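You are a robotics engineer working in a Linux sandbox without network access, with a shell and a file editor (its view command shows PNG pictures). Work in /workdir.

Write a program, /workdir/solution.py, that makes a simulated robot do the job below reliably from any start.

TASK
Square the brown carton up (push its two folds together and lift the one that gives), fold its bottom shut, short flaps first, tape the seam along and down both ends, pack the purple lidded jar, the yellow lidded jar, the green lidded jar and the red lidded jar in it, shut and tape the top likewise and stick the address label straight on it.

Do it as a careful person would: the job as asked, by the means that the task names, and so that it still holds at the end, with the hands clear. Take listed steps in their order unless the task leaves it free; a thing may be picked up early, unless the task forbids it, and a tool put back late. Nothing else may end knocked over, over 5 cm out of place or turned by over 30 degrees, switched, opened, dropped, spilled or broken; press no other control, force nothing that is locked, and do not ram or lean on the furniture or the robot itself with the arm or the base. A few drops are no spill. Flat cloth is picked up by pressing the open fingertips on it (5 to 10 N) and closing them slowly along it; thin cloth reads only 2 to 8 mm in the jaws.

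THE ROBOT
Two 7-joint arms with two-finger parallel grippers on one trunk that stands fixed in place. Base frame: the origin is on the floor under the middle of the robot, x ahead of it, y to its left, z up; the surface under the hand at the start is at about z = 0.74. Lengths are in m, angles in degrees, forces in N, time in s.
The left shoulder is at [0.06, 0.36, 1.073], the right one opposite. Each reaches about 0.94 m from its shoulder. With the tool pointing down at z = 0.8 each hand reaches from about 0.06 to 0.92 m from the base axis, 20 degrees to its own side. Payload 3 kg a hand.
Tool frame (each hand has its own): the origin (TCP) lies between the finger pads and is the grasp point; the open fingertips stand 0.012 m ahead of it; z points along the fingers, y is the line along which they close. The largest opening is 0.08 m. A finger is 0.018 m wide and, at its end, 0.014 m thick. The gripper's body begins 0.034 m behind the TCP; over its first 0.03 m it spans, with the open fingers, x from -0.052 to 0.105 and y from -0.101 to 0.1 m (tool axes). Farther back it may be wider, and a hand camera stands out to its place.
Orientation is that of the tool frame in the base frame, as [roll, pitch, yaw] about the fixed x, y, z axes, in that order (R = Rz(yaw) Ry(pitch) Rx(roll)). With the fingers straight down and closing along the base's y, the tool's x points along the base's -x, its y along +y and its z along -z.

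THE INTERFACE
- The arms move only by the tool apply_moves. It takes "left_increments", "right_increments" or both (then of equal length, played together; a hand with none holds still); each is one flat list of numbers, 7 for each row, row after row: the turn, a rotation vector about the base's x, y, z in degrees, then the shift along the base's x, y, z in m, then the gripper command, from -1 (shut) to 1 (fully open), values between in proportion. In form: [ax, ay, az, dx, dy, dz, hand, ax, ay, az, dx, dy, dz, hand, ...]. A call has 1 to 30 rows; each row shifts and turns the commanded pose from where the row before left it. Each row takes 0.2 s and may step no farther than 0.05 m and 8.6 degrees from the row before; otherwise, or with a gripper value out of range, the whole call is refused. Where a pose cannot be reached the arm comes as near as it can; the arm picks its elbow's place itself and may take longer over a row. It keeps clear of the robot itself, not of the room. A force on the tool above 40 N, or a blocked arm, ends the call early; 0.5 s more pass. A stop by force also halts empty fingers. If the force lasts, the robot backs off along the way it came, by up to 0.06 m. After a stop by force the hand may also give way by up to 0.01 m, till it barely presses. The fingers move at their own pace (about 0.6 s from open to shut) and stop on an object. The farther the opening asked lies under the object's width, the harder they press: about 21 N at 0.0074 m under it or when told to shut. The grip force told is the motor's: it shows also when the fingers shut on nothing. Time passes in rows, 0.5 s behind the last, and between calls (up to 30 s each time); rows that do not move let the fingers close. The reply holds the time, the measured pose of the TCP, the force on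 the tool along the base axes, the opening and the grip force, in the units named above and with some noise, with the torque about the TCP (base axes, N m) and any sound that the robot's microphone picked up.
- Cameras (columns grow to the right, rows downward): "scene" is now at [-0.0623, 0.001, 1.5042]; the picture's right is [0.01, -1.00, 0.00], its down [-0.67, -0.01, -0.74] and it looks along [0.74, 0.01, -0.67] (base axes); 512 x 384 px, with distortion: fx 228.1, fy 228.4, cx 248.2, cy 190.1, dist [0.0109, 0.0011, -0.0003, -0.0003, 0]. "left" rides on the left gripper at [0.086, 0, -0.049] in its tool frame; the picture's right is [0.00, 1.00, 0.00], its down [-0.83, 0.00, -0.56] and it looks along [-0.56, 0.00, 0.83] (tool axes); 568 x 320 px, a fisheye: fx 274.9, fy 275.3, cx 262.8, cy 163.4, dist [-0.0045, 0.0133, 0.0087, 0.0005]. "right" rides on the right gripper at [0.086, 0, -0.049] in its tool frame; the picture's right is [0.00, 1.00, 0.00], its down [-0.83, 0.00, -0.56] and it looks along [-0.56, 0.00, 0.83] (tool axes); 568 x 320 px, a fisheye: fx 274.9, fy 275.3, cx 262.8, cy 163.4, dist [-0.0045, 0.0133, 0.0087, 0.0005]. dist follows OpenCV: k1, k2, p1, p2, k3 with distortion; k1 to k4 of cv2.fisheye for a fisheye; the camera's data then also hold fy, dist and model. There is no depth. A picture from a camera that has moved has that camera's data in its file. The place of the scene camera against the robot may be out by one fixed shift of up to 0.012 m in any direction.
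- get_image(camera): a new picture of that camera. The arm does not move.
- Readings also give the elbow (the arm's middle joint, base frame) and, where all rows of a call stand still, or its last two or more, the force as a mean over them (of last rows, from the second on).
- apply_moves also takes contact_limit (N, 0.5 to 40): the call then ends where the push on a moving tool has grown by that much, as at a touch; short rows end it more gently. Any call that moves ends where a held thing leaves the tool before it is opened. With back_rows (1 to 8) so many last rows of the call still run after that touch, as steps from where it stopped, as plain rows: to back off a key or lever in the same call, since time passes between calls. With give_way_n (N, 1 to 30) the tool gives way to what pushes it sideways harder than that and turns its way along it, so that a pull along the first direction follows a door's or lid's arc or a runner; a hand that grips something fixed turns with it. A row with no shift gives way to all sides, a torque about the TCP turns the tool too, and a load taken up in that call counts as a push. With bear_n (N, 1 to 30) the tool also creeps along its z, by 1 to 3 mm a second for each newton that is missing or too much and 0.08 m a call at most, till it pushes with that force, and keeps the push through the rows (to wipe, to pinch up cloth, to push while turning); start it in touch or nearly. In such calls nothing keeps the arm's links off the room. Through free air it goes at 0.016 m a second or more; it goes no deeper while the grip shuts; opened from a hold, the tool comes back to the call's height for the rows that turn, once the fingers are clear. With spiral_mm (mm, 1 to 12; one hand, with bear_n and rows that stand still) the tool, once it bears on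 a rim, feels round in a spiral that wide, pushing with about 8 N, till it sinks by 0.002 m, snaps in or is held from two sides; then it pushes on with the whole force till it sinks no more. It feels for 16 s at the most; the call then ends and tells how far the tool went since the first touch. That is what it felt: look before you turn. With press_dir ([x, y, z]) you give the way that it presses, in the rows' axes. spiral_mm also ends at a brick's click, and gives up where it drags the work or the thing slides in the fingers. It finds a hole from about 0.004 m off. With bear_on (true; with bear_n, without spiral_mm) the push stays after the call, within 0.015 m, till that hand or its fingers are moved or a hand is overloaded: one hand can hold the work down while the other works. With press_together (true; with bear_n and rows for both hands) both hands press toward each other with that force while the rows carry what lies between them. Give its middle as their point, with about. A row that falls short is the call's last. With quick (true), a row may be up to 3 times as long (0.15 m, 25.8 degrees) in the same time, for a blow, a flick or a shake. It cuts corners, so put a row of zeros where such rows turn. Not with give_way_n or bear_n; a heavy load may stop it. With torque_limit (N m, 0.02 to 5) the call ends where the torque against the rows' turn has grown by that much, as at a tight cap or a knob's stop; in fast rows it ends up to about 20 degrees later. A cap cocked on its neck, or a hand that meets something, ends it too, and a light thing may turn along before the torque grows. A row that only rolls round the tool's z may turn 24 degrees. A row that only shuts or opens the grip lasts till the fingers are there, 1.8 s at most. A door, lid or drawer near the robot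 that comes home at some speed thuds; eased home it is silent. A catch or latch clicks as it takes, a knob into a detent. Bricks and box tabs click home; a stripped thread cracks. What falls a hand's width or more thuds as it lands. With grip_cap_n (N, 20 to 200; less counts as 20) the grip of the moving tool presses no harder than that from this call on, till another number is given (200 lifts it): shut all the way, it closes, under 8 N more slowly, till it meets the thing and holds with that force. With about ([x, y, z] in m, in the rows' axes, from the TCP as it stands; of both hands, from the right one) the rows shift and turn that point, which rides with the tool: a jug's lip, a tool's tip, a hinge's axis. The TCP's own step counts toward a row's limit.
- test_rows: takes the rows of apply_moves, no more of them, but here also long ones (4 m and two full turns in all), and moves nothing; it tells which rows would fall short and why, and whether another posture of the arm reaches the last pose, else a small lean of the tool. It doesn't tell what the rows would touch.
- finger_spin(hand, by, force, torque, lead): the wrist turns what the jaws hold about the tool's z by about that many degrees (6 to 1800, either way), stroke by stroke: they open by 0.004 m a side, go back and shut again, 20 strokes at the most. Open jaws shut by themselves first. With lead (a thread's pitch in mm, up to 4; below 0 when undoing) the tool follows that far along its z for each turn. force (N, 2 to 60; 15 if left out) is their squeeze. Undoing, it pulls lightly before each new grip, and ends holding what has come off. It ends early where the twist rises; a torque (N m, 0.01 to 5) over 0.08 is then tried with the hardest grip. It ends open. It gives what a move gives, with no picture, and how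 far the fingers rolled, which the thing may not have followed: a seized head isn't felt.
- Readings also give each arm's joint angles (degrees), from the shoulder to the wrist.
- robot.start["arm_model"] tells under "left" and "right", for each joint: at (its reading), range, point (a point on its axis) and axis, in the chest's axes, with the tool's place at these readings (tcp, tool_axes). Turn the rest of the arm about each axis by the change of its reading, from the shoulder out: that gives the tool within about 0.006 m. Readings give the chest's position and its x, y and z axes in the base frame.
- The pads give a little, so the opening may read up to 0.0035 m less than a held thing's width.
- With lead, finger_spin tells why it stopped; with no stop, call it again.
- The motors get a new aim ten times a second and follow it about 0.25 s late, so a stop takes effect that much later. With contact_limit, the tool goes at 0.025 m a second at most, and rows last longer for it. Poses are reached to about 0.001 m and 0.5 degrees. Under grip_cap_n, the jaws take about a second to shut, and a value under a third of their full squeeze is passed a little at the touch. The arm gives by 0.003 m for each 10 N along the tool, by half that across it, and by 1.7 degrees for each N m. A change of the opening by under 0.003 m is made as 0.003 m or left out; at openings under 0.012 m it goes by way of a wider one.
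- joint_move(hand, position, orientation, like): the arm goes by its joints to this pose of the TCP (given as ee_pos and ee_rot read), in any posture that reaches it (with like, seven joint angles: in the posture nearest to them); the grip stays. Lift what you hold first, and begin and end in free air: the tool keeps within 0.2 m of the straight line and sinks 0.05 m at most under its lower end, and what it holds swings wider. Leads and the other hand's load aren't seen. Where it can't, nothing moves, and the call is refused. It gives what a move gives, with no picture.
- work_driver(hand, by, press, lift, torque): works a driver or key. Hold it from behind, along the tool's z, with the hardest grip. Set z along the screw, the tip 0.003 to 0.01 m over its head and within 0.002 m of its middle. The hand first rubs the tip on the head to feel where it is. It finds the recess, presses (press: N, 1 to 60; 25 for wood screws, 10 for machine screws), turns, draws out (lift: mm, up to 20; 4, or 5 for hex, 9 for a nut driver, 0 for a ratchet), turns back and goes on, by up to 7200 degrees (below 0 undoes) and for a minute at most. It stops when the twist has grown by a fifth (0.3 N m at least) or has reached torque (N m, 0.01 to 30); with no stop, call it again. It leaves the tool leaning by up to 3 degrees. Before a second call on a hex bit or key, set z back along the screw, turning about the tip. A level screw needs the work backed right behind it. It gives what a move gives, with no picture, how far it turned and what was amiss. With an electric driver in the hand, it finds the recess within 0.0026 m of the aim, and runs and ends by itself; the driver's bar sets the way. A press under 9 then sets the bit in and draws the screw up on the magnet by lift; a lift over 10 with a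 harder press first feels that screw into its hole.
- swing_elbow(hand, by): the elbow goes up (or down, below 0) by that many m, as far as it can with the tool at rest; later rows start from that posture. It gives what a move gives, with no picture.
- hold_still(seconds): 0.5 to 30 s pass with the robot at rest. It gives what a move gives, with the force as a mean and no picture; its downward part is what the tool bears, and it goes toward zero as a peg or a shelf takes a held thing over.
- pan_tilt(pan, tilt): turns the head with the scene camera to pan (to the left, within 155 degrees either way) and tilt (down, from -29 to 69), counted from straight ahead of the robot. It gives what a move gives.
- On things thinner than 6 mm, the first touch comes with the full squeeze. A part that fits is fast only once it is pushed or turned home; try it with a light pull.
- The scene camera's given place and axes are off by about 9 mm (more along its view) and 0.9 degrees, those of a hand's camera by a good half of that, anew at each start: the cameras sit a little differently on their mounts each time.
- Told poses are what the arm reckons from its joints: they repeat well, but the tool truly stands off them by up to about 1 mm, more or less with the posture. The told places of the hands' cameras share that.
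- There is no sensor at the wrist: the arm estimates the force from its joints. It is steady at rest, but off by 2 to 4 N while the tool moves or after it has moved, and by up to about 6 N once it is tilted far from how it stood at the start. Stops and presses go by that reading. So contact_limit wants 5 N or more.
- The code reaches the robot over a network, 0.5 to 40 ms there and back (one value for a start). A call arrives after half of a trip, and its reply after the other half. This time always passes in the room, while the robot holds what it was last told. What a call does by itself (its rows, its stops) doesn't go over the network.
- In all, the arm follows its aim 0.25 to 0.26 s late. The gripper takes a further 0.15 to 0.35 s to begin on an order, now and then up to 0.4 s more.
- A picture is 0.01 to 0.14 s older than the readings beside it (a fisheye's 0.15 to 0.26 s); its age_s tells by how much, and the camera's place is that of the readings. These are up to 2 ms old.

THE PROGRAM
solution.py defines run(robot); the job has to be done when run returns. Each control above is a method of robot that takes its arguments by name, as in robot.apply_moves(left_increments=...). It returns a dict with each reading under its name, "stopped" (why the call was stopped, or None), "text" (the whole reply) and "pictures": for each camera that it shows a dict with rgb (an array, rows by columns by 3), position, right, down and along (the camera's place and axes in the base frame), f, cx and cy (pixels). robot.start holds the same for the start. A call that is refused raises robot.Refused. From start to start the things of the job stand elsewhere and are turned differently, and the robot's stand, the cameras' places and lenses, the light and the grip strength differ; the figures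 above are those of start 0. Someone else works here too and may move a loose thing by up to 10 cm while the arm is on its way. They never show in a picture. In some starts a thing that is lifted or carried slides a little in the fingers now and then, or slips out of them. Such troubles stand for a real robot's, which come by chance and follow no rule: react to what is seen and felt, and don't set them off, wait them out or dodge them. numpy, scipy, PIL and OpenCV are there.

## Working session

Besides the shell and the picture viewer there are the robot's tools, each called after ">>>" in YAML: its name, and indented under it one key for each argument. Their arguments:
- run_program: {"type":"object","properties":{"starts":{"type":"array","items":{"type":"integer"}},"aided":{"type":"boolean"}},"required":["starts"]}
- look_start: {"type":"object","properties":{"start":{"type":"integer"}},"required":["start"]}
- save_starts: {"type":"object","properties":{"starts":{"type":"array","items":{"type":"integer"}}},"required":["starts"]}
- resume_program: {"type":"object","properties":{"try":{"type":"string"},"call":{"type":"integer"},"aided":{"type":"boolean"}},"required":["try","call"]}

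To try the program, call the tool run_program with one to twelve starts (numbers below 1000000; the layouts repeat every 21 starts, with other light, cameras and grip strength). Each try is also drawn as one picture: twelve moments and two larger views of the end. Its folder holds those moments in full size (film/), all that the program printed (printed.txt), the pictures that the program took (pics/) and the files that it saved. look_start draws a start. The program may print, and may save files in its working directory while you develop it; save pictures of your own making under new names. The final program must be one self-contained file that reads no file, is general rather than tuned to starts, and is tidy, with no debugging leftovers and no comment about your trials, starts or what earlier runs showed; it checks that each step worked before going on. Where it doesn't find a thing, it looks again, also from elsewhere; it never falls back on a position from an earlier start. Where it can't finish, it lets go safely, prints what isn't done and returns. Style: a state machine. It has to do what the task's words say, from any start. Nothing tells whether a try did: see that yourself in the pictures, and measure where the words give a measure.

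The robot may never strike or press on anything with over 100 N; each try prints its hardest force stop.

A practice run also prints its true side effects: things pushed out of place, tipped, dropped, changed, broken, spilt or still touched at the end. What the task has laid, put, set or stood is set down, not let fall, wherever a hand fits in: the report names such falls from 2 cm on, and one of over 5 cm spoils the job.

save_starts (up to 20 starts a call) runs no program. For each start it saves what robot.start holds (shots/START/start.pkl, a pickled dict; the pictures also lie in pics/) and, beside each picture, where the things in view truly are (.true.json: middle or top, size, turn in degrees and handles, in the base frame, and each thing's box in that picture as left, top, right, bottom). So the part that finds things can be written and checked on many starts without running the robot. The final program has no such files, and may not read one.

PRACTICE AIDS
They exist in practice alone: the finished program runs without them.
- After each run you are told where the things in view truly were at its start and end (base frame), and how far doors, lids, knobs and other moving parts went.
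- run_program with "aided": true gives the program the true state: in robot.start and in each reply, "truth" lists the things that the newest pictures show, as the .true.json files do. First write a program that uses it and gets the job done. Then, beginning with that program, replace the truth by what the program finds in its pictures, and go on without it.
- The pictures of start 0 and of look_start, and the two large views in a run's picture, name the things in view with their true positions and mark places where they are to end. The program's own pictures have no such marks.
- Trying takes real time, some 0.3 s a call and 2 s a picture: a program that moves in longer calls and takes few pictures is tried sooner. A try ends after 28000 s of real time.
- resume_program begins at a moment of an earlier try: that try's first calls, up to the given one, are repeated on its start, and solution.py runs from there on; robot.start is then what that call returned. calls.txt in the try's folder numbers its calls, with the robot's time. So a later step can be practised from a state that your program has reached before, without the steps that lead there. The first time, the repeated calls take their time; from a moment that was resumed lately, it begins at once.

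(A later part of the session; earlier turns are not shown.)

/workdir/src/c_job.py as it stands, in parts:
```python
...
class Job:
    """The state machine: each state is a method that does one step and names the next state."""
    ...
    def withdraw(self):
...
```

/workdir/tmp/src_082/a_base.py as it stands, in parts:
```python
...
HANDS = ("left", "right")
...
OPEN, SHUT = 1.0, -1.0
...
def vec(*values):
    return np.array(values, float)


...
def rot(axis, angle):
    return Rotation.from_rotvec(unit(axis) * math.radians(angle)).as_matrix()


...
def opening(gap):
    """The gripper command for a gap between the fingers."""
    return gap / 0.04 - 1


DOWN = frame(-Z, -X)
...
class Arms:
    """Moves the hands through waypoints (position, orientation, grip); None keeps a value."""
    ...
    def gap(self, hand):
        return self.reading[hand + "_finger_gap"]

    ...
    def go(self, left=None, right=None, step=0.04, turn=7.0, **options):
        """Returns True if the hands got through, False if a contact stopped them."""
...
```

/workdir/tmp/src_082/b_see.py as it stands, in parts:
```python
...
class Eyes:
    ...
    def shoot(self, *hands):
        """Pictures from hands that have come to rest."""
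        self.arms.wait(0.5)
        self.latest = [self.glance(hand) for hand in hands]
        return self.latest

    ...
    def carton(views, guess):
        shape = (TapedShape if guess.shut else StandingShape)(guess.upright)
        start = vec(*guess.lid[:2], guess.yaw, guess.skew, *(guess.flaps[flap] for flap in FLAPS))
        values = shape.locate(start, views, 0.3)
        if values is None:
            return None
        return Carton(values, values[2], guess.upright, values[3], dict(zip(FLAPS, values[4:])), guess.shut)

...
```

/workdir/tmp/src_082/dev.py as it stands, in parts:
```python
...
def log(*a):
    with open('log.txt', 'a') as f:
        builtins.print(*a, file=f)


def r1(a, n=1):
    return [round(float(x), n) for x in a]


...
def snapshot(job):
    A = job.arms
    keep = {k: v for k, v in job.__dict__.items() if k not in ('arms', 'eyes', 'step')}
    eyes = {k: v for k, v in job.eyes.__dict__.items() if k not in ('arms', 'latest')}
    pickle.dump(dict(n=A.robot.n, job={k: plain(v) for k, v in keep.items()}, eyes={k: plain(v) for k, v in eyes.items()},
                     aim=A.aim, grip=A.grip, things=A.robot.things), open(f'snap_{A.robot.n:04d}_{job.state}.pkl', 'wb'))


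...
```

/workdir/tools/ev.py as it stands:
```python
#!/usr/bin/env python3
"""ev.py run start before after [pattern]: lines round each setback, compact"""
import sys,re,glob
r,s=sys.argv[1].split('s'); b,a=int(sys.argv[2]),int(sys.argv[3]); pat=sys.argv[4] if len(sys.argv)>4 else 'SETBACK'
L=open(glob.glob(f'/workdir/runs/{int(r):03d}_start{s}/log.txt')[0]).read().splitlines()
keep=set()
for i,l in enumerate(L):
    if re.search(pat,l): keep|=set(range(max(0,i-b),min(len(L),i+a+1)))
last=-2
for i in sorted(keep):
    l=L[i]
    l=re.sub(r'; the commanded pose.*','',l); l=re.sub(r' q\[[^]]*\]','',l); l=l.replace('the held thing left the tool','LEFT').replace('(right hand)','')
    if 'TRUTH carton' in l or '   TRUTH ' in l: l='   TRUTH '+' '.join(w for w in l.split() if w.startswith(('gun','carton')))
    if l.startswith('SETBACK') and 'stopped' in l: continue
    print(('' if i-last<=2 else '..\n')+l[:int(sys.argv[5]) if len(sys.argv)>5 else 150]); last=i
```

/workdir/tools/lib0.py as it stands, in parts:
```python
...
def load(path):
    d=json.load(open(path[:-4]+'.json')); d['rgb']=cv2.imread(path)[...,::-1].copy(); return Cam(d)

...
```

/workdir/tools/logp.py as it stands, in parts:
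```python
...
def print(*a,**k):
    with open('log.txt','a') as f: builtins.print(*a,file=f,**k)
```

```bash
cd /workdir; cat src/dev.py; cat tools/build.py
```

```text
# ================================================================ DEV HARNESS (never in the final program)
import sys, pickle, base64, builtins, inspect, json, time


def log(*a):
    with open('log.txt', 'a') as f:
        builtins.print(*a, file=f)


def r1(a, n=1):
    return [round(float(x), n) for x in a]


HAND_BOXES = dict(body=((-0.032, -0.1, -0.105), (0.032, 0.1, -0.034)), box=((-0.052, -0.035, -0.10), (-0.03, 0.035, -0.034)),
                  stalk=((0.03, -0.02, -0.075), (0.105, 0.02, -0.034)), wrist=((-0.045, -0.045, -0.27), (0.045, 0.045, -0.10)))


def box_points(lo, hi):
    g = [np.linspace(a, b, max(2, int((b - a) / 0.02) + 1)) for a, b in zip(lo, hi)]
    return np.array(np.meshgrid(*g)).reshape(3, -1).T


HAND_PTS = {k: box_points(*b) for k, b in HAND_BOXES.items()}


def box_dist(P, lo, hi):
    return np.linalg.norm(np.maximum(0, np.maximum(np.array(lo) - P, P - np.array(hi))), axis=1).min()


def clearances(before, kw, things):
    worst = {}
    poses = {}
    n = 1
    for h in HANDS:
        p, R = vec(*before[h + '_ee_pos']), Rotation.from_euler('xyz', before[h + '_ee_rot'], degrees=True).as_matrix()
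        poses[h] = [(p, R)]
        for row in np.reshape(kw.get(h + '_increments', []), (-1, 7)):
            p, R = p + row[3:6], Rotation.from_rotvec(row[:3], degrees=True).as_matrix() @ R
            poses[h].append((p, R))
        n = max(n, len(poses[h]))
    obst = {'table': (vec(0.95, 0, 0.72), np.eye(3), vec(0.4, 0.7, 0.02)), 'leaflet': (vec(1.0, 0, 0.85), np.eye(3), vec(0.04, 0.25, 0.12))}
    for name, t in things.items():
        if 'jar' in name or 'label' in name or 'gun' in name:
            if t['centre'][2] < 0.82 and t.get('size'):
                obst[name.split()[0] if 'jar' in name else name.split()[-1]] = (vec(*t['centre']), rot(Z, t['yaw']), vec(*t['size']) / 2)
    for i in range(n):
        P = {h: poses[h][min(i, len(poses[h]) - 1)] for h in HANDS}
        for h in HANDS:
            if len(poses[h]) == 1:
                continue
            o = HANDS[1 - HANDS.index(h)]
            for part, pts in HAND_PTS.items():
                W = pts @ P[h][1].T + P[h][0]
                L = (W - P[o][0]) @ P[o][1]
                for other, b in HAND_BOXES.items():
                    k = 'hands'
                    d = box_dist(L, *b)
                    if d < worst.get(k, (9,))[0]:
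                        worst[k] = (d, f'{h[0]}.{part}-{other}')
                for k, (c, R, half) in obst.items():
                    d = box_dist((W - c) @ R, -half, half)
                    if d < worst.get(k, (9,))[0]:
                        worst[k] = (d, f'{h[0]}.{part}')
    return ' '.join(f'[{k} {w} {d * 1000:.0f}]' for k, (d, w) in worst.items() if d < (0.02 if k == 'hands' else 0.012) and not (k == 'gun' and w[0] == 'r'))


class Proxy:
    """counts and logs the calls; keeps the truth"""

    def __init__(s, robot, first):
        s.r, s.n, s.start, s.Refused = robot, first, robot.start, robot.Refused
        s.things = {t['name']: t for t in robot.start.get('truth') or []}
        s.fresh = set()
        s.job = None

    def __getattr__(s, name):
        def f(**kw):
            where = [f'{x.function}:{x.lineno}' for x in inspect.stack(0)[1:8]
                     if x.function not in ('call', 'go', 'move', 'both', 'f', 'run', 'set_grip', 'swing', 'wait', 'shoot', 'work', 'bear_down')][:1]
            s.n += 1
            near = clearances(s.job.arms.reading, kw, s.things) if name == 'apply_moves' else ''
            try:
                r = getattr(s.r, name)(**kw)
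            except s.r.Refused as e:
                log(s.n, name, where, 'REFUSED', e)
                raise
            for t in r.get('truth') or []:
                s.things[t['name']] = t
                s.fresh.add(t['name'])
            if name == 'hold_still' and kw['seconds'] < 1:
                return r
            if name == 'get_image':
                p = dict(r['pictures'][kw['camera']])
                rec = dict(n=s.n, cam=kw['camera'], pic=p, truth=r.get('truth'), where=where, state=s.job and s.job.state,
                           reading={k: v for k, v in s.job.arms.reading.items() if k not in ('pictures', 'truth', 'text', 'arm_model')})
                rec['pic']['rgb'] = cv2.imencode('.png', np.ascontiguousarray(p['rgb']))[1].tobytes()
                if KEEP:
                    pickle.dump(rec, open(f'view_{s.n:04d}.pkl', 'wb'))
                return r
            hs = [h for h in HANDS if h + '_increments' in kw or kw.get('hand') == h] or HANDS
            line = f"{s.n} t{r['time']:.0f} {where[0] if where else name}"
            for h in hs:
                line += (f" |{h[0].upper()} {r1(1000 * vec(*r[h + '_ee_pos']), None)} F{r1(r[h + '_wrist_force'])} g{r[h + '_finger_gap'] * 1000:.1f}")
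                q = r[h + '_joint angles']
                m = np.minimum(np.array(q) - [-164, -99, -164, 6, -164, -33, -209], np.array([164, 99, 164, 174, 164, 179, 119]) - q)
                if VERBOSE or m.min() < 12:
                    line += f" q{r1(q, None)}"
                tq = vec(*r[h + '_wrist_torque'])
                if np.abs(tq).max() > 0.5:
                    line += f" T{r1(tq, 2)}"
            line = line.replace(', ', ',')
            for l in r['text'].splitlines():
                if l.startswith('heard') or 'reach' in l:
                    line += ' >> ' + l[:150]
            if r['stopped']:
                line += ' STOP ' + str(r['stopped'])
            log(line + (' NEAR ' + near if near else ''))
            return r
        return f


def abbreviate(P, names):
    c = P.things.get('brown carton', {})
    s = f"c={c.get('centre')} yaw={c.get('yaw')} tilt={c.get('tilt')} "
    s += ' '.join(''.join(w[0] if w != 'back' else 'k' for w in n.split()[2:]) + '=' + str(round(t['now']))
                  for n, t in sorted(P.things.items()) if 'now' in t and 'carton' in n and n in names)
    return s


def plain(v):
    if isinstance(v, Load):
        return ('__load__', *v)
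    if isinstance(v, (Flat, Carton, Gun)):
        return ('__obj__', type(v).__name__, dict(v.__dict__))
    return v


NOTES = []


def note(*a):
    NOTES.append(a)


def true_carton(T, guess):
    walls = ['brown carton', 'brown carton back wall', 'brown carton left wall', 'brown carton right wall']
    f, k, l, r = (vec(*T[n]['centre']) for n in walls)
    mid = (f + k + l + r) / 4
    u = unit(level(r - l, 0)); u *= np.sign(u @ guess.u)
    return mid, math.degrees(math.atan2(u[1], u[0]))


class LogEyes(Eyes):
    """logs what is found, and how far from the truth where there is one"""

    def report(s, method, args, out):
        P = s.arms.robot
        scores = [np.round(np.ravel(n[2]), 2).tolist() if n[0] != 'tape' else round(float(np.min(n[2])), 2) for n in NOTES]
        NOTES.clear()
        T = {k: v for k, v in P.things.items() if k in P.fresh}
        text, err = str(out), ''
        try:
            if out is not None and method == 'flat':
                text = f'{r1(out.middle[:2] * 1000, None)} yaw {out.yaw:.1f} angle {out.angle:.0f}'
                t = T['brown carton']; err = r1([*(out.middle - t['centre'])[:2] * 1000, out.yaw - t['yaw'] - 90])
            if out is not None and method == 'carton':
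                text = f'{r1(out.lid[:2] * 1000, None)} yaw {out.yaw:.1f} skew {out.skew:.1f} {r1(out.flaps.values(), None)}'
                mid, yaw = true_carton(T, out); err = r1([*(out.lid - mid)[:2] * 1000, out.yaw - yaw])
            if out is not None and method == 'jar':
                text = f'{args[1]} {r1(out * 1000, None)}'
                err = r1((out - T[args[1] + ' lidded jar']['centre'] - 0.032 * Z) * 1000)
            if out is not None and method == 'fallen_jar':
                text = f'{args[1]} {r1(out[0] * 1000, None)} yaw {out[1]:.0f}'
                t = T[args[1] + ' lidded jar']
                err = r1([*(out[0] - t['centre']) * 1000, (out[1] - t['yaw'] + 45) % 90 - 45])
            if out is not None and method in ('gun', 'gun_again'):
                text = f'{r1(out.handle * 1000, None)} ypr {r1([out.yaw, out.pitch, out.roll], None)}'
                t = T['red tape gun']
                err = r1([*(out.at(vec(0.0915, 0.017, 0)) - t['centre']) * 1000, (out.yaw - t['yaw'] + 45) % 90 - 45])
            if out is not None and method == 'label':
                text = f'{r1(out[0][:2] * 1000, None)} yaw {out[1]:.1f}'
                t = T['red tape gun' if method == 'gun' else 'address label']
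                err = r1([*(out[0] - t['centre'])[:2] * 1000, (out[1] - t['yaw'] + 45) % 90 - 45])
        except KeyError:
            pass
        if not (method == 'jar' and len(args) > 4 and out is None):
            log(f'   {method.upper()} {text} score {scores}'.replace(', ', ','), f'ERR {err}'.replace(', ', ',') if err else '')
        if KEEP and method not in ('taped', 'handle_seated'):
            pickle.dump(dict(method=method, args=[plain(x) for x in args[1:]], first=P.n - len(s.latest) + 1, last=P.n, out=plain(out),
                             state=P.job.state, things=T, mount=s.mount), open(f'case_{P.n:04d}_{len(T) and method or method}.pkl', 'wb'))
        return out

    def shoot(s, *hands):
        s.arms.robot.fresh = set()
        return Eyes.shoot(s, *hands)

    def calibrate(s, hand, views):
        ok = Eyes.calibrate(s, hand, views)
        log('   MOUNT', hand, r1(s.mount[hand][:3] * 1000), r1(np.degrees(s.mount[hand][3:]), 2), ok)
        return ok


for _m in ('flat', 'carton', 'jar', 'fallen_jar', 'gun', 'gun_again', 'label', 'taped', 'handle_seated'):
    def _f(s, *a, _m=_m, **k):
        f = Eyes.__dict__[_m]
        return s.report(_m, a, f.__func__(*a, **k) if isinstance(f, staticmethod) else f(s, *a))
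    setattr(LogEyes, _m, _f)


def snapshot(job):
    A = job.arms
    keep = {k: v for k, v in job.__dict__.items() if k not in ('arms', 'eyes', 'step')}
    eyes = {k: v for k, v in job.eyes.__dict__.items() if k not in ('arms', 'latest')}
    pickle.dump(dict(n=A.robot.n, job={k: plain(v) for k, v in keep.items()}, eyes={k: plain(v) for k, v in eyes.items()},
                     aim=A.aim, grip=A.grip, things=A.robot.things), open(f'snap_{A.robot.n:04d}_{job.state}.pkl', 'wb'))


def restore(job, S):
    def rich(v):
        if isinstance(v, tuple) and len(v) == 5 and isinstance(v[0], str) and v[0] == '__load__':
            return Load(*v[1:])
        if isinstance(v, tuple) and len(v) == 3 and isinstance(v[0], str) and v[0] == '__obj__':
            o = object.__new__(globals()[v[1]]); o.__dict__.update(v[2]); return o
        return v
    job.__dict__.update({k: rich(v) for k, v in S['job'].items()})
    job.eyes.__dict__.update({k: rich(v) for k, v in S['eyes'].items()})
    job.arms.aim, job.arms.grip = S['aim'], S['grip']
    job.arms.robot.things = {**S['things'], **job.arms.robot.things}


class Halt(BaseException):
    pass


def run(robot):
    S = pickle.loads(base64.b64decode(SNAP)) if SNAP else None
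    P = Proxy(robot, S['n'] if S else 0)
    job = Job(P)
    P.job = job
    if EYES:
        job.eyes = globals()[EYES](job.arms)
    if S:
        restore(job, S)
        if job.carton is not None and not hasattr(job.carton, 'shut'):
            job.carton.shut = False
    if BEGIN:
        job.state = BEGIN
    step = job.step
    def stepped():
        log(f'== {job.state} (after call {P.n})' + (f' jut {job.jut * 1000:.1f} hang {job.hanging:.1f}' if job.state in ('tape_near_end', 'return_gun') else ''))
        snapshot(job)
        if job.state == UNTIL:
            raise Halt
        try:
            return step()
        except Setback as e:
            log('SETBACK', job.state, e)
            P.fresh = set()
            for c in ('left', 'right', 'scene'):
                job.arms.call('get_image', camera=c)
            T = P.things
            log('   TRUTH', ' '.join(f"{k.split()[0 if 'jar' in k else -1]}{r1(1000 * vec(*t['centre']), None)}y{t['yaw']:.0f}t{t['tilt']}".replace(', ', ',')
                                     for k, t in T.items() if k in P.fresh and 'tilt' in t and k.split()[-1] in ('jar', 'gun', 'carton', 'label')))
            if STRICT:
                raise Halt
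            raise
    job.step = stepped
    try:
        job.work()
    except Halt:
        pass
    except Exception:
        import traceback
        log(traceback.format_exc())
#!/usr/bin/env python3
"""build.py [final] [from=RUN:STATE[:k]] [until=STATE] [begin=STATE] [eyes=TruthEyes] [v=1] [strict=0] [keep=0] [x=extra.py]"""
import sys,glob,base64,os
os.chdir('/workdir')
o=dict(a.split('=',1) if '=' in a else (a,'1') for a in sys.argv[1:])
src=''.join(open(f).read() for f in sorted(glob.glob('src/[a-z]_*.py')))
if 'final' in o:
    import re
    src=src.replace('\n\ndef note(*a):\n    pass\n','')
    src=re.sub(r'(?m)^ +note\(.*\n','',src)
    assert 'note' not in src
else:
    snap=''
    if 'from' in o:
        r,st,*k=o['from'].split(':'); r,_,st_=r.partition('s'); d=glob.glob(f'runs/{int(r):03d}_'+(f'start{st_}' if st_ else '*'))[0]
        fs=sorted(glob.glob(f'{d}/**/snap_*_{st}.pkl',recursive=True)); f=fs[int(k[0]) if k else 0]
        snap=base64.b64encode(open(f,'rb').read()).decode(); print('resume',os.path.basename(d),'call',int(os.path.basename(f).split('_')[1]))
    src+=open('src/dev.py').read()
    for x in o.get('x','').split(','):
        if x: src+='\n'+open(x).read()
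    src+=f"\nSNAP={snap!r}\nUNTIL={o.get('until')!r}\nBEGIN={o.get('begin')!r}\nEYES={o.get('eyes','LogEyes')!r}\nVERBOSE={int(o.get('v',0))}\nSTRICT={int(o.get('strict',1))}\nKEEP={int(o.get('keep',1))}\n"
open('solution.py','w').write(src)
compile(src,'solution.py','exec')
```

```bash
cd /workdir; ls runs/086_start11 | head -20; ls runs/086_start11/film runs/086_start11/pics | head -30; cat exp/d8.py exp/s8.py; python3 tools/ev.py 86s11 3 14 SETBACK 190 | head -40
```

```text
calls.txt
film
film.png
log.txt
pics
printed.txt
snap_0000_survey.pkl
snap_0020_size_up.pkl
snap_0024_draw_near.pkl
snap_0027_size_up.pkl
snap_0031_square_up.pkl
snap_0049_size_up.pkl
snap_0053_pinch_flap.pkl
snap_0058_crease.pkl
snap_0065_upend.pkl
snap_0069_stand_carton.pkl
snap_0073_take_stock.pkl
snap_0077_splay_long.pkl
snap_0086_take_stock.pkl
snap_0090_fold_short.pkl
runs/086_start11/film:
00_0s.png
01_45s.png
02_85s.png
03_147s.png
04_221s.png
05_309s.png
06_365s.png
07_474s.png
08_613s.png
09_701s.png
10_754s.png
11_803s.png

runs/086_start11/pics:
000_left.json
000_left.png
000_right.json
000_right.png
000_scene.json
000_scene.png
003_left.json
003_left.png
004_right.json
004_right.png
008_left.json
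008_left.png
009_right.json
009_right.png
012_left.json
SEED=1; PICK=[0,1,2,3,4,5]; COUNT=4; STOP_AT='turn_over'
# real carton; the fingers let go of the gun for a moment at a random row of its flight
import random
INJ = dict(plan=None, rows=0, state=None, fails=0)
KINDS = [('take_gun', 3, 34), ('carry_gun', 0, 6), ('carry_gun', 6, 14), ('tape_far_end', 0, 8), ('tape_far_end', 17, 27), ('lay_gun', 9, 20)]
def gun_truth(job, tag):
    P = job.arms.robot; P.fresh = set()
    for c in ('scene', 'right', 'left'):
        _call(job.arms, 'get_image', camera=c)
    t = P.things.get('red tape gun')
    log('   GUNTRUTH', tag, *(('fresh' if 'red tape gun' in P.fresh else 'stale', r1(vec(*t['centre']) * 1000, None), r1(vec(*t['handles'][0]) * 1000, None), t['yaw'], t['tilt']) if t else ()))

_call = Arms.call
def call(self, control, **kw):
    job = self.robot.job
    if INJ['plan'] is None and job.gun_home is not None:
        rng = random.Random(SEED + int(job.gun_home.yaw * 1e4))
        picks = sorted(rng.choices(PICK, k=COUNT), key=lambda k: k == 5)
        INJ['plan'] = [(KINDS[k][0], rng.randrange(*KINDS[k][1:])) for k in picks]
        log('   PLAN', INJ['plan'])
    if INJ['state'] != job.state:
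        INJ['state'], INJ['rows'] = job.state, 0
    plan = INJ['plan']
    if control != 'apply_moves' or list(kw) != ['right_increments'] or not plan or job.load is None or job.state != plan[0][0]:
        return _call(self, control, **kw)
    rows = np.reshape(kw['right_increments'], (-1, 7))
    k = plan[0][1] - INJ['rows']
    INJ['rows'] += len(rows)
    if k >= len(rows):
        return _call(self, control, **kw)
    spec = plan.pop(0)
    if k > 0:
        r = _call(self, control, right_increments=rows[:k].ravel().tolist())
        if r['stopped']:
            return r
    _call(self, control, right_increments=[0, 0, 0, 0, 0, 0, opening(0.028)] * 2 + [0, 0, 0, 0, 0, 0, -1] * 5)
    log('   INJECTED', spec, r1(self.pose('right')[0] * 1000, None), 'gap', self.gap('right'))
    if self.gap('right') < 0.005:
        r = dict(_call(self, 'hold_still', seconds=1))
        gun_truth(job, 'dropped')
        r['stopped'] = 'INJ: the held thing left the tool'
        return r
    gun_truth(job, 'held')
    return _call(self, control, right_increments=rows[k:].ravel().tolist())
Arms.call = call

_step = Job.step
def step(self):
    if self.state == 'take_stock' and not self.gun_astray:
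        INJ['fails'] = 0
        for k in [k for k in self.visits if k[0] != 'take_stock']:
            del self.visits[k]
    if self.state == 'recover':
        INJ['fails'] += 1
    if INJ['fails'] > 4 or self.arms.reading['time'] > 1500 or self.state == STOP_AT:
        log('   DRILL END', self.state, INJ)
        raise Halt
    return _step(self)
Job.step = step
..
149 t274 carry_gun:1378 |R [681,-246,972] F[-1.2,-4.4,-3.7] g22.1
   HANDLE_SEATED True score [[0.6,0.59]] 
151 t277 carry_gun:1380 |R [826,-87,1049] F[0.0,-3.5,-0.5] g0.0 STOP stopped in row 7 : LEFT
   TRUTH carton[647,-154,861]y-4t90
== recover (after call 154)
155 t278 recover:950 |L [593,-80,932] F[-0.1,2.1,8.8] g79.8 |R [825,-87,1049] F[-0.2,-3.3,-0.5] g0.0
156 t280 withdraw:967 |L [593,-80,932] F[-0.3,2.2,8.9] g79.8 |R [825,-87,1049] F[-0.2,-3.3,-0.5] g12.0
157 t282 withdraw:973 |L [579,-78,1066] F[1.3,-0.7,-0.8] g80.0
158 t285 withdraw:975 |L [520,300,1050] F[2.4,-2.4,-0.4] g80.0
159 t287 withdraw:975 |R [520,-300,1050] F[-0.5,-0.6,0.1] g12.0
== take_stock (after call 159)
160 t292 find:1030 |L [630,12,1054] F[2.4,0.3,1.1] g80.0 |R [617,-168,1054] F[0.5,-2.3,-0.2] g79.7
   CARTON [649,-82] yaw -4.0 skew -2.3 [52,52,80,80] score [[0.43]] ERR [-0.2,0.3,0.1]
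== seize_gun (after call 163)
164 t297 find:1030 |R [600,-421,1000] F[-1.1,-1.5,0.9] g79.7
   GUN None score [[0.15]] 
167 t301 find:1030 |R [659,-451,1080] F[-0.4,-1.2,1.0] g79.7
..
   GUN None score [[0.15]] 
176 t313 find:1030 |R [760,-280,1040] F[0.9,-1.0,-0.6] g79.7
   GUN None score [[0.21]] 
SETBACK seize_gun the tape gun is not to be seen
   TRUTH carton[642,-154,861]y-4t90
== recover (after call 181)
182 t324 recover:950 |L [631,12,1054] F[3.5,-0.9,1.7] g80.0 |R [760,-280,1040] F[0.5,-0.7,-1.0] g79.7
183 t326 withdraw:967 |L [631,12,1054] F[3.4,-0.8,1.7] g80.0 |R [760,-278,1039] F[-0.4,-2.0,-0.9] g79.7
184 t329 withdraw:975 |L [520,300,1050] F[0.5,0.0,-1.6] g80.0
185 t331 withdraw:975 |R [520,-300,1050] F[0.7,-1.4,-0.9] g79.7
== take_stock (after call 185)
186 t335 find:1030 |L [624,10,1054] F[-0.1,1.7,-0.7] g80.0 |R [612,-170,1053] F[-1.4,-2.6,1.4] g79.7
   CARTON [648,-82] yaw -4.0 skew -2.4 [51,52,80,81] score [[0.43]] ERR [-0.4,0.6,0.1]
== seize_gun (after call 189)
190 t340 find:1030 |R [601,-421,999] F[-1.7,-0.8,-0.4] g79.7
   GUN None score [[0.15]] 
193 t344 find:1030 |R [661,-451,1081] F[-0.1,-1.9,1.6] g79.7
   GUN None score [[0.1]] 
..
   GUN None score [[0.15]] 
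202 t357 find:1030 |R [760,-281,1040] F[-0.2,-3.2,1.2] g79.7
```

```bash
cd /workdir; ls runs/086_start11/pics | grep png | sed -n 40,75p | tr '\n' ' '; cat tools/mont.py | head -30
```

```text
204_right.png 207_right.png 208_left.png 209_right.png 210_scene.png 217_left.png 218_right.png 222_right.png 225_right.png 228_right.png 231_right.png 234_right.png 235_left.png 237_right.png 238_scene.png 245_left.png 246_right.png 249_right.png 253_right.png 256_right.png 259_right.png 262_right.png 263_left.png 265_right.png 266_scene.png 273_left.png 274_right.png 277_right.png 281_right.png 284_right.png 287_right.png 290_right.png 291_left.png 292_right.png 293_scene.png 300_left.png import sys,cv2,numpy as np
# mont.py out cols scale files... (suffix :r rotates 180)
out,cols,sc=sys.argv[1],int(sys.argv[2]),float(sys.argv[3])
ims=[]
for f in sys.argv[4:]:
    r=f.endswith(':r'); f=f[:-2] if r else f
    im=cv2.imread(f)
    if r: im=im[::-1,::-1].copy()
    im=cv2.resize(im,None,fx=sc,fy=sc,interpolation=cv2.INTER_CUBIC if sc>1 else cv2.INTER_AREA)
    cv2.putText(im,f.split('/')[-1][:-4],(3,12),0,0.45,(0,255,255),1)
    ims.append(im)
H=max(i.shape[0] for i in ims);W=max(i.shape[1] for i in ims)
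ims=[cv2.copyMakeBorder(i,0,H-i.shape[0],0,W-i.shape[1],0) for i in ims]
while len(ims)%cols: ims.append(ims[0]*0)
cv2.imwrite(out,np.vstack([np.hstack(ims[i:i+cols]) for i in range(0,len(ims),cols)]))
```

```bash
cd /workdir; P=runs/086_start11/pics; python3 tools/mont.py tmp/a.png 2 1 $P/231_right.png $P/234_right.png $P/238_scene.png $P/217_left.png
```

```text
(no output)
```

View /workdir/tmp/a.png

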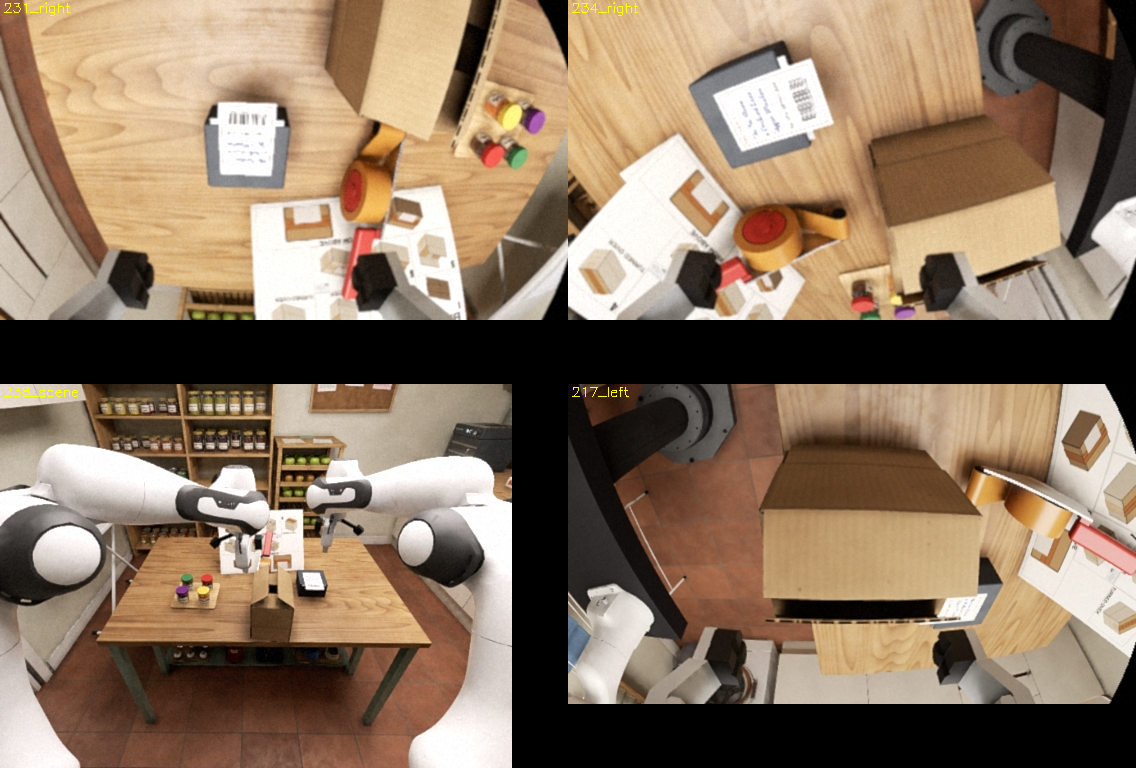

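```bash
cd /workdir; for d in runs/08[2-6]_start* runs/078_start58 runs/078_start60; do grep -E "INJECTED|GUNTRUTH dropped|DRILL END" $d/log.txt | sed "s|^ *|${d#runs/} |" | cut -c1-150; done | sed 's/_start/s/; s/, /,/g; s/INJECTED//; s/GUNTRUTH dropped//' | awk '{printf "%s\n",$0}' | head -90
```

```text
082s1  ('take_gun',3) [704,-469,796] gap 0.0216
082s1  ('tape_far_end',20) [805,-92,1126] gap 0.0
082s1  stale [817,-96,1071] [808,-96,1166] 173.0 90
082s1 DRILL END recover {'plan': [('take_gun',13),('tape_far_end',22)],'rows': 0,'state': 'seize_gun','fails': 5}
082s11 DRILL END turn_over {'plan': [('tape_far_end',25),('carry_gun',3),('tape_far_end',19),('lay_gun',17)],'rows': 0,'state': 'take_st
082s14  ('tape_far_end',2) [812,-86,1049] gap 0.022
082s14  ('tape_far_end',1) [807,-86,1049] gap 0.0227
082s14  ('lay_gun',18) [604,-444,804] gap 0.0
082s14  fresh [664,-430,769] [569,-436,769] -7.0 0
082s14 DRILL END turn_over {'plan': [('lay_gun',13)],'rows': 0,'state': 'take_stock','fails': 0}
082s15  ('take_gun',12) [706,-460,893] gap 0.0
082s15  fresh [695,-482,769] [601,-467,769] -20.0 0
082s15  ('take_gun',3) [708,-460,798] gap 0.0214
082s15 DRILL END turn_over {'plan': [('tape_far_end',23),('lay_gun',10)],'rows': 0,'state': 'take_stock','fails': 0}
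082s18  ('tape_far_end',6) [810,-87,1050] gap 0.0224
082s18 DRILL END recover {'plan': [('tape_far_end',26),('lay_gun',13),('lay_gun',12)],'rows': 0,'state': 'seize_gun','fails': 5}
082s58  ('carry_gun',7) [782,-314,1030] gap 0.0218
082s58  ('carry_gun',8) [795,-276,1032] gap 0.0226
082s58  ('carry_gun',1) [716,-495,1002] gap 0.0276
082s58 DRILL END turn_over {'plan': [('tape_far_end',24)],'rows': 0,'state': 'take_stock','fails': 0}
082s60  ('take_gun',18) [702,-451,945] gap 0.0
082s60  stale [735,-464,909] [685,-431,983] -50.0 53
082s60  ('take_gun',10) [704,-454,871] gap 0.0
082s60  fresh [725,-456,769] [630,-444,769] -17.0 0
082s60  ('carry_gun',4) [728,-379,1032] gap 0.0
082s60  fresh [686,-380,789] [779,-390,772] 174.0 90
082s60 DRILL END recover {'plan': [('tape_far_end',6)],'rows': 0,'state': 'seize_gun','fails': 5}
082s62  ('carry_gun',8) [802,-237,1031] gap 0.0
082s62  fresh [852,-134,789] [907,-58,772] -126.0 90
082s62 DRILL END recover {'plan': [('carry_gun',6),('carry_gun',4),('tape_far_end',24)],'rows': 0,'state': 'seize_gun','fails': 5}
082s64  ('tape_far_end',5) [814,-91,1049] gap 0.0277
082s64 DRILL END recover {'plan': [('carry_gun',1),('tape_far_end',2),('carry_gun',5)],'rows': 0,'state': 'seize_gun','fails': 5}
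082s66  ('tape_far_end',2) [816,-91,1048] gap 0.0218
082s66 DRILL END recover {'plan': [('carry_gun',7),('carry_gun',3),('carry_gun',3)],'rows': 0,'state': 'recover','fails': 5}
085s47  fresh [618,-107,772] [594,-14,773] -65.0 173
085s66  fresh [572,-248,768] [523,-166,766] -49.0 179
```

```bash
cd /workdir; ls shots | head -3; python3 - <<'E'
import json,glob
f=sorted(glob.glob('shots/*/pics/*scene*.true.json'))[0]
d=json.load(open(f))
L=d if isinstance(d,list) else d.get('things',d)
for t in L:
    if 'carton' not in t['name'] and 'jar' not in t['name']: print({k:v for k,v in t.items() if k!='box'})
import collections
rows=collections.defaultdict(list)
for f in sorted(glob.glob('shots/*/pics/*scene*.true.json')):
    d=json.load(open(f)); L=d if isinstance(d,list) else d.get('things',d)
    for t in L:
        if 'carton' not in t['name'] and 'jar' not in t['name']: rows[t['name']].append(t['centre'][:2]+[t.get('yaw',0)])
import numpy as np
for k,v in rows.items(): print(k,len(v),np.min(v,0),np.max(v,0))
E
```

```text
0
1
10
{'name': 'address label', 'centre': [0.826, -0.281, 0.815], 'size': [0.076, 0.114, 0.0], 'yaw': -85.0, 'tilt': 0, 'foot_top_z': [0.814, 0.816]}
{'name': 'label feeder', 'centre': [0.852, -0.278, 0.777], 'size': [0.12, 0.118, 0.075], 'yaw': -85.0, 'tilt': 0, 'foot_top_z': [0.74, 0.815]}
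{'name': 'red tape gun', 'centre': [0.762, -0.451, 0.769], 'size': [0.307, 0.125, 0.058], 'yaw': 14.0, 'tilt': 0, 'foot_top_z': [0.74, 0.798], 'handles': [[0.675, -0.491, 0.769]]}
address label 24 [  0.818  -0.31  -99.   ] [  0.859  -0.273 -81.   ]
label feeder 12 [  0.844  -0.297 -99.   ] [  0.877  -0.272 -81.   ]
red tape gun 11 [ 0.737 -0.471  3.   ] [ 0.762 -0.425 20.   ]
parcel board 8 [  0.801   0.24  -92.   ] [  0.813   0.269 -79.   ]
```

```bash
cd /workdir; cp -r src tmp/src_086
cat > exp/d9.py <<'E'
# real carton; the fingers let go of the gun for a moment while the hand moves on
import random
INJ = dict(plan=None, rows=0, state=None, fails=0, fresh=False)
KINDS = [('take_gun', 12, 34), ('carry_gun', 0, 6), ('carry_gun', 5, 15), ('tape_far_end', 8, 27), ('lay_gun', 12, 20)]
def gun_truth(job, tag):
    P = job.arms.robot; P.fresh = set()
    for c in ('scene', 'right', 'left'):
        _call(job.arms, 'get_image', camera=c)
    t = P.things.get('red tape gun')
    log('   GUNTRUTH', tag, *(('fresh' if 'red tape gun' in P.fresh else 'stale', r1(vec(*t['centre']) * 1000, None), r1(vec(*t['handles'][0]) * 1000, None), t['yaw'], t['tilt']) if t else ()))

_call = Arms.call
def call(self, control, **kw):
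    job = self.robot.job
    if INJ['plan'] is None and job.gun_home is not None:
        rng = random.Random(SEED + int(job.gun_home.yaw * 1e4))
        INJ['plan'] = [(KINDS[k][0], rng.randrange(*KINDS[k][1:])) for k in sorted(rng.choices(PICK, k=COUNT), key=lambda k: k == 4)]
        log('   PLAN', INJ['plan'])
    if INJ['state'] != job.state:
        INJ['state'], INJ['rows'] = job.state, 0
    plan = INJ['plan']
    if control != 'apply_moves' or list(kw) != ['right_increments'] or not plan or job.load is None or job.state != plan[0][0] \
            or job.carton.upright != TOP:
        return _call(self, control, **kw)
    rows = np.reshape(kw['right_increments'], (-1, 7)).copy()
    k = plan[0][1] - INJ['rows']
    INJ['rows'] += len(rows)
    if k >= len(rows):
        return _call(self, control, **kw)
    spec = plan.pop(0)
    rows = np.vstack([rows, [[0, 0, 0, 0, 0, 0, -1]] * 8])[:30]
    rows[k:k + 3, 6] = opening(0.036)
    r = dict(_call(self, control, right_increments=rows.ravel().tolist()))
    log('   INJECTED', spec, 'gap', self.gap('right'))
    if self.gap('right') < 0.005:
        _call(self, 'hold_still', seconds=1)
        r['stopped'], INJ['fresh'] = 'INJ: the held thing left the tool', True
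    return r
Arms.call = call

EXTRA = [((0.8, -0.3, 1.1, 90, 0), (0.7, 0.25, 1.1, -90, 0)), ((0.76, -0.16, 1.1, 10, 25), (0.6, 0.3, 1.1, -40, 20)),
         ((0.6, -0.3, 1.1, 20, 20), (0.8, 0.12, 1.08, -70, 0)), ((0.66, -0.36, 1.05, 100, 0), (0.62, 0.06, 1.12, 0, 0))]
_step = Job.step
def step(self):
    if self.state == 'seize_gun' and INJ['fresh']:
        INJ['fresh'] = False
        first = self.arms.robot.n
        for pair in EXTRA if VIEWS else ():
            with contextlib.suppress(Setback):
                self.arms.go(**{h: (vec(x, y, z), rot(Z, t) @ rot(Y, -l) @ DOWN, OPEN) for h, (x, y, z, t, l) in zip(('right', 'left'), pair)})
            self.eyes.shoot(*HANDS)
        if VIEWS:
            self.withdraw()
        gun_truth(self, f'dropped views {first}..{self.arms.robot.n}')
        snapshot(self)
    if self.state == 'take_stock' and not self.gun_astray:
        INJ['fails'] = 0
        for k in [k for k in self.visits if k[0] != 'take_stock']:
            del self.visits[k]
        self.visits.clear()
        if INJ['plan'] == [] and not FINISH:
            log('   DRILL END all recovered')
            raise Halt
    if self.state == 'recover':
        INJ['fails'] += 1
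    if INJ['fails'] > FAILS or self.arms.reading['time'] > 1800 or self.state == STOP_AT:
        log('   DRILL END', self.state, INJ)
        raise Halt
    return _step(self)
Job.step = step
E
echo "SEED=1; PICK=[1,2,2,2,2,2,3]; COUNT=3; STOP_AT='turn_over'; TOP=False; VIEWS=True; FAILS=1; FINISH=False" > exp/s9.py
python3 tools/build.py strict=0 keep=1 x=exp/s9.py,exp/d9.py
```

```text
(no output)
```

>>> run_program:
  starts: [2,3,4,6,7,8,9,10,12,13,16,17]
  aided: true

```text
start 2: the program ran to its end; ended at 345 s after 205 calls; force stops 0; side effects: none; picture: runs/087_start2/film.png
truly, at the start (base frame, m): brown carton middle [0.735, 0.008, 0.742], turned -83.0 degrees; purple lidded jar middle [0.752, 0.287, 0.782], turned -87.0 degrees; brown carton inside top [0.691, 0.003, 0.813], turned -83.0 degrees; yellow lidded jar middle [0.769, 0.199, 0.782], turned -69.0 degrees; green lidded jar middle [0.836, 0.303, 0.782], turned -74.0 degrees; red lidded jar middle [0.854, 0.215, 0.782], turned -91.0 degrees; address label middle [0.851, -0.284, 0.815], turned -87.0 degrees; brown carton back bottom flap middle [0.665, -0.141, 0.751], turned to 0.0 degrees (shut 90.0, open 0.0); brown carton back wall middle [0.751, -0.131, 0.751], turned to 178.0 degrees (shut 90.0, open 0.0); parcel board middle [0.803, 0.251, 0.745], turned -79.0 degrees; brown carton front bottom flap middle [0.649, -0.002, 0.742], turned to 0.0 degrees (shut 90.0, open 0.0); red tape gun middle [0.737, -0.429, 0.769], turned 11.0 degrees; brown carton left bottom flap middle [0.65, 0.024, 0.748], turned to 0.0 degrees (shut 90.0, open 0.0); brown carton back top flap middle [0.837, -0.121, 0.751], turned to 0.0 degrees (shut 90.0, open 0.0); label feeder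 middle [0.877, -0.283, 0.777], turned -87.0 degrees; brown carton left wall middle [0.732, 0.033, 0.748], turned to 2.0 degrees (shut 90.0, open 0.0)
truly, at the end (base frame, m): brown carton middle [0.639, -0.148, 0.861], turned -5.0 degrees; purple lidded jar middle [0.752, 0.287, 0.782], turned -87.0 degrees; brown carton inside top [0.646, -0.077, 0.906], turned -5.0 degrees; yellow lidded jar middle [0.769, 0.199, 0.782], turned -69.0 degrees; green lidded jar middle [0.836, 0.303, 0.782], turned -74.0 degrees; red lidded jar middle [0.854, 0.215, 0.782], turned -91.0 degrees; address label middle [0.851, -0.284, 0.815], turned -87.0 degrees; brown carton front bottom flap middle [0.642, -0.12, 0.934], turned to 52.6 degrees (shut 90.0, open 0.0); brown carton right bottom flap middle [0.709, -0.081, 0.909], turned to 88.4 degrees (shut 90.0, open 0.0); brown carton right wall middle [0.744, -0.085, 0.861], turned to 88.0 degrees (shut 90.0, open 0.0); brown carton back bottom flap middle [0.654, -0.034, 0.934], turned to 52.4 degrees (shut 90.0, open 0.0); label feeder middle [0.877, -0.283, 0.777], turned -87.0 degrees; brown carton left bottom flap middle [0.587, -0.073, 0.909], turned to 88.4 degrees (shut 90.0, open 0.0); brown carton front top flap middle [0.639, -0.148, 0.775], turned to 0.2 degrees (shut 90.0, open 0.0); brown carton right top flap middle [0.744, -0.085, 0.779], turned to 1.4 degrees (shut 90.0, open 0.0); red tape gun middle [0.824, -0.062, 0.769], turned -104.0 degrees
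truly, parts that move: brown carton back bottom flap turns from 90 (shut) to 0 (open) degrees: 0 at the start, -88.9 to 90.5 on the way, 52.4 at the end; brown carton back wall turns from 90 (shut) to 0 (open) degrees: 178 at the start, 46.7 to 178 on the way, 92 at the end; brown carton front bottom flap turns from 90 (shut) to 0 (open) degrees: 0 at the start, -87.9 to 90.3 on the way, 52.6 at the end; brown carton left bottom flap turns from 90 (shut) to 0 (open) degrees: 0 at the start, 0 to 105.4 on the way, 88.4 at the end; brown carton back top flap turns from 90 (shut) to 0 (open) degrees: 0 at the start, -1.7 to 1.3 on the way, 0.7 at the end; brown carton left wall turns from 90 (shut) to 0 (open) degrees: 2 at the start, 2 to 89.7 on the way, 88 at the end; brown carton right bottom flap turns from 90 (shut) to 0 (open) degrees: -0 at the start, -0 to 98.1 on the way, 88.4 at the end; brown carton left top flap turns from 90 (shut) to 0 (open) degrees: 0 at the start, 0 to 0 on the way, -0 at the end
Setback in carry_gun: INJ: the held thing left the tool
Setback in seize_gun: the tape gun is not to be seen

start 3: the program ran to its end; ended at 518 s after 299 calls; force stops 1, the hardest at 40 N; side effects: none; picture: runs/087_start3/film.png
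truly, at the start (base frame, m): brown carton middle [0.722, -0.006, 0.742], turned -103.0 degrees; purple lidded jar middle [0.748, 0.287, 0.782], turned -85.0 degrees; brown carton inside top [0.678, 0.004, 0.813], turned -103.0 degrees; yellow lidded jar middle [0.768, 0.199, 0.782], turned -67.0 degrees; green lidded jar middle [0.832, 0.306, 0.782], turned -72.0 degrees; red lidded jar middle [0.852, 0.218, 0.782], turned -89.0 degrees; address label middle [0.848, -0.295, 0.815], turned -93.0 degrees; brown carton back wall middle [0.69, -0.142, 0.751], turned to 178.0 degrees (shut 90.0, open 0.0); brown carton back bottom flap middle [0.606, -0.123, 0.751], turned to 0.0 degrees (shut 90.0, open 0.0); brown carton right bottom flap middle [0.604, -0.148, 0.744], turned to -0.0 degrees (shut 90.0, open 0.0); brown carton back top flap middle [0.774, -0.162, 0.751], turned to 0.0 degrees (shut 90.0, open 0.0); brown carton left wall middle [0.727, 0.018, 0.748], turned to 2.0 degrees (shut 90.0, open 0.0); brown carton front bottom flap middle [0.637, 0.014, 0.742], turned to 0.0 degrees (shut 90.0, open 0.0); brown carton left bottom flap middle [0.647, 0.037, 0.748], turned to 0.0 degrees (shut 90.0, open 0.0); brown carton front top flap middle [0.806, -0.026, 0.742], turned to 0.0 degrees (shut 90.0, open 0.0); brown carton left top flap middle [0.807, 0.0, 0.748], turned to 0.0 degrees (shut 90.0, open 0.0)
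truly, at the end (base frame, m): brown carton middle [0.663, -0.152, 0.861], turned 8.0 degrees; purple lidded jar middle [0.748, 0.287, 0.782], turned -85.0 degrees; brown carton inside top [0.653, -0.081, 0.906], turned 8.0 degrees; yellow lidded jar middle [0.768, 0.199, 0.782], turned -67.0 degrees; green lidded jar middle [0.832, 0.306, 0.782], turned -72.0 degrees; red lidded jar middle [0.852, 0.218, 0.782], turned -89.0 degrees; address label middle [0.848, -0.295, 0.815], turned -93.0 degrees; brown carton right bottom flap middle [0.717, -0.071, 0.909], turned to 88.6 degrees (shut 90.0, open 0.0); brown carton right wall middle [0.752, -0.067, 0.861], turned to 87.6 degrees (shut 90.0, open 0.0); brown carton front bottom flap middle [0.66, -0.125, 0.935], turned to 49.1 degrees (shut 90.0, open 0.0); brown carton back bottom flap middle [0.653, -0.037, 0.934], turned to 52.5 degrees (shut 90.0, open 0.0); brown carton back wall middle [0.649, -0.009, 0.861], turned to 92.4 degrees (shut 90.0, open 0.0); brown carton right top flap middle [0.751, -0.067, 0.779], turned to 1.2 degrees (shut 90.0, open 0.0); brown carton left bottom flap middle [0.596, -0.09, 0.909], turned to 88.5 degrees (shut 90.0, open 0.0); red tape gun middle [0.813, -0.118, 0.769], turned -112.0 degrees; brown carton front top flap middle [0.663, -0.151, 0.775], turned to 0.8 degrees (shut 90.0, open 0.0)
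truly, parts that move: brown carton back wall turns from 90 (shut) to 0 (open) degrees: 178 at the start, 46.9 to 178 on the way, 92.4 at the end; brown carton back bottom flap turns from 90 (shut) to 0 (open) degrees: 0 at the start, -88.9 to 90.5 on the way, 52.5 at the end; brown carton right bottom flap turns from 90 (shut) to 0 (open) degrees: -0 at the start, -0 to 100.9 on the way, 88.6 at the end; brown carton back top flap turns from 90 (shut) to 0 (open) degrees: 0 at the start, -0.6 to 1.8 on the way, 1.4 at the end; brown carton left wall turns from 90 (shut) to 0 (open) degrees: 2 at the start, 2 to 89.3 on the way, 87.5 at the end; brown carton front bottom flap turns from 90 (shut) to 0 (open) degrees: 0 at the start, -89 to 90.3 on the way, 49.1 at the end; brown carton left bottom flap turns from 90 (shut) to 0 (open) degrees: 0 at the start, 0 to 103.5 on the way, 88.5 at the end; brown carton front top flap turns from 90 (shut) to 0 (open) degrees: 0 at the start, -2.1 to 6.2 on the way, 0.8 at the end
Setback in carry_gun: INJ: the held thing left the tool
Setback in carry_gun: INJ: the held thing left the tool
Setback in seize_gun: the fingers have not taken the stray gun

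start 4: the program ran to its end; ended at 371 s after 205 calls; force stops 0; side effects: none; picture: runs/087_start4/film.png
truly, at the start (base frame, m): purple lidded jar middle [0.756, 0.294, 0.782], turned -98.0 degrees; brown carton inside top [0.667, 0.041, 0.813], turned -99.0 degrees; yellow lidded jar middle [0.756, 0.204, 0.782], turned -80.0 degrees; green lidded jar middle [0.842, 0.293, 0.782], turned -85.0 degrees; red lidded jar middle [0.842, 0.203, 0.782], turned -102.0 degrees; address label middle [0.828, -0.273, 0.815], turned -88.0 degrees; brown carton back bottom flap middle [0.604, -0.091, 0.751], turned to 0.0 degrees (shut 90.0, open 0.0); brown carton back wall middle [0.69, -0.104, 0.751], turned to 178.0 degrees (shut 90.0, open 0.0); brown carton back top flap middle [0.775, -0.118, 0.751], turned to 0.0 degrees (shut 90.0, open 0.0); brown carton front bottom flap middle [0.626, 0.047, 0.742], turned to 0.0 degrees (shut 90.0, open 0.0); brown carton left bottom flap middle [0.634, 0.071, 0.748], turned to 0.0 degrees (shut 90.0, open 0.0); brown carton left wall middle [0.715, 0.059, 0.748], turned to 2.0 degrees (shut 90.0, open 0.0); label feeder middle [0.854, -0.272, 0.777], turned -88.0 degrees; brown carton front top flap middle [0.797, 0.02, 0.742], turned to 0.0 degrees (shut 90.0, open 0.0); brown carton left top flap middle [0.797, 0.046, 0.748], turned to 0.0 degrees (shut 90.0, open 0.0); red tape gun middle [0.75, -0.452, 0.769], turned 12.0 degrees
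truly, at the end (base frame, m): brown carton middle [0.649, -0.148, 0.861], turned -4.0 degrees; purple lidded jar middle [0.756, 0.294, 0.782], turned -98.0 degrees; brown carton inside top [0.654, -0.077, 0.906], turned -4.0 degrees; yellow lidded jar middle [0.756, 0.204, 0.782], turned -80.0 degrees; green lidded jar middle [0.842, 0.293, 0.782], turned -85.0 degrees; red lidded jar middle [0.842, 0.203, 0.782], turned -102.0 degrees; address label middle [0.828, -0.273, 0.815], turned -88.0 degrees; brown carton front bottom flap middle [0.652, -0.113, 0.912], turned to 90.3 degrees (shut 90.0, open 0.0); brown carton back bottom flap middle [0.663, -0.041, 0.912], turned to 90.3 degrees (shut 90.0, open 0.0); brown carton left bottom flap middle [0.596, -0.073, 0.908], turned to 90.0 degrees (shut 90.0, open 0.0); brown carton right bottom flap middle [0.718, -0.08, 0.908], turned to 90.0 degrees (shut 90.0, open 0.0); brown carton back wall middle [0.666, -0.005, 0.861], turned to 92.5 degrees (shut 90.0, open 0.0); brown carton left wall middle [0.561, -0.069, 0.861], turned to 87.5 degrees (shut 90.0, open 0.0); brown carton right wall middle [0.754, -0.084, 0.861], turned to 87.5 degrees (shut 90.0, open 0.0); brown carton front top flap middle [0.649, -0.148, 0.775], turned to 0.2 degrees (shut 90.0, open 0.0); brown carton back top flap middle [0.666, -0.006, 0.775], turned to 1.7 degrees (shut 90.0, open 0.0)
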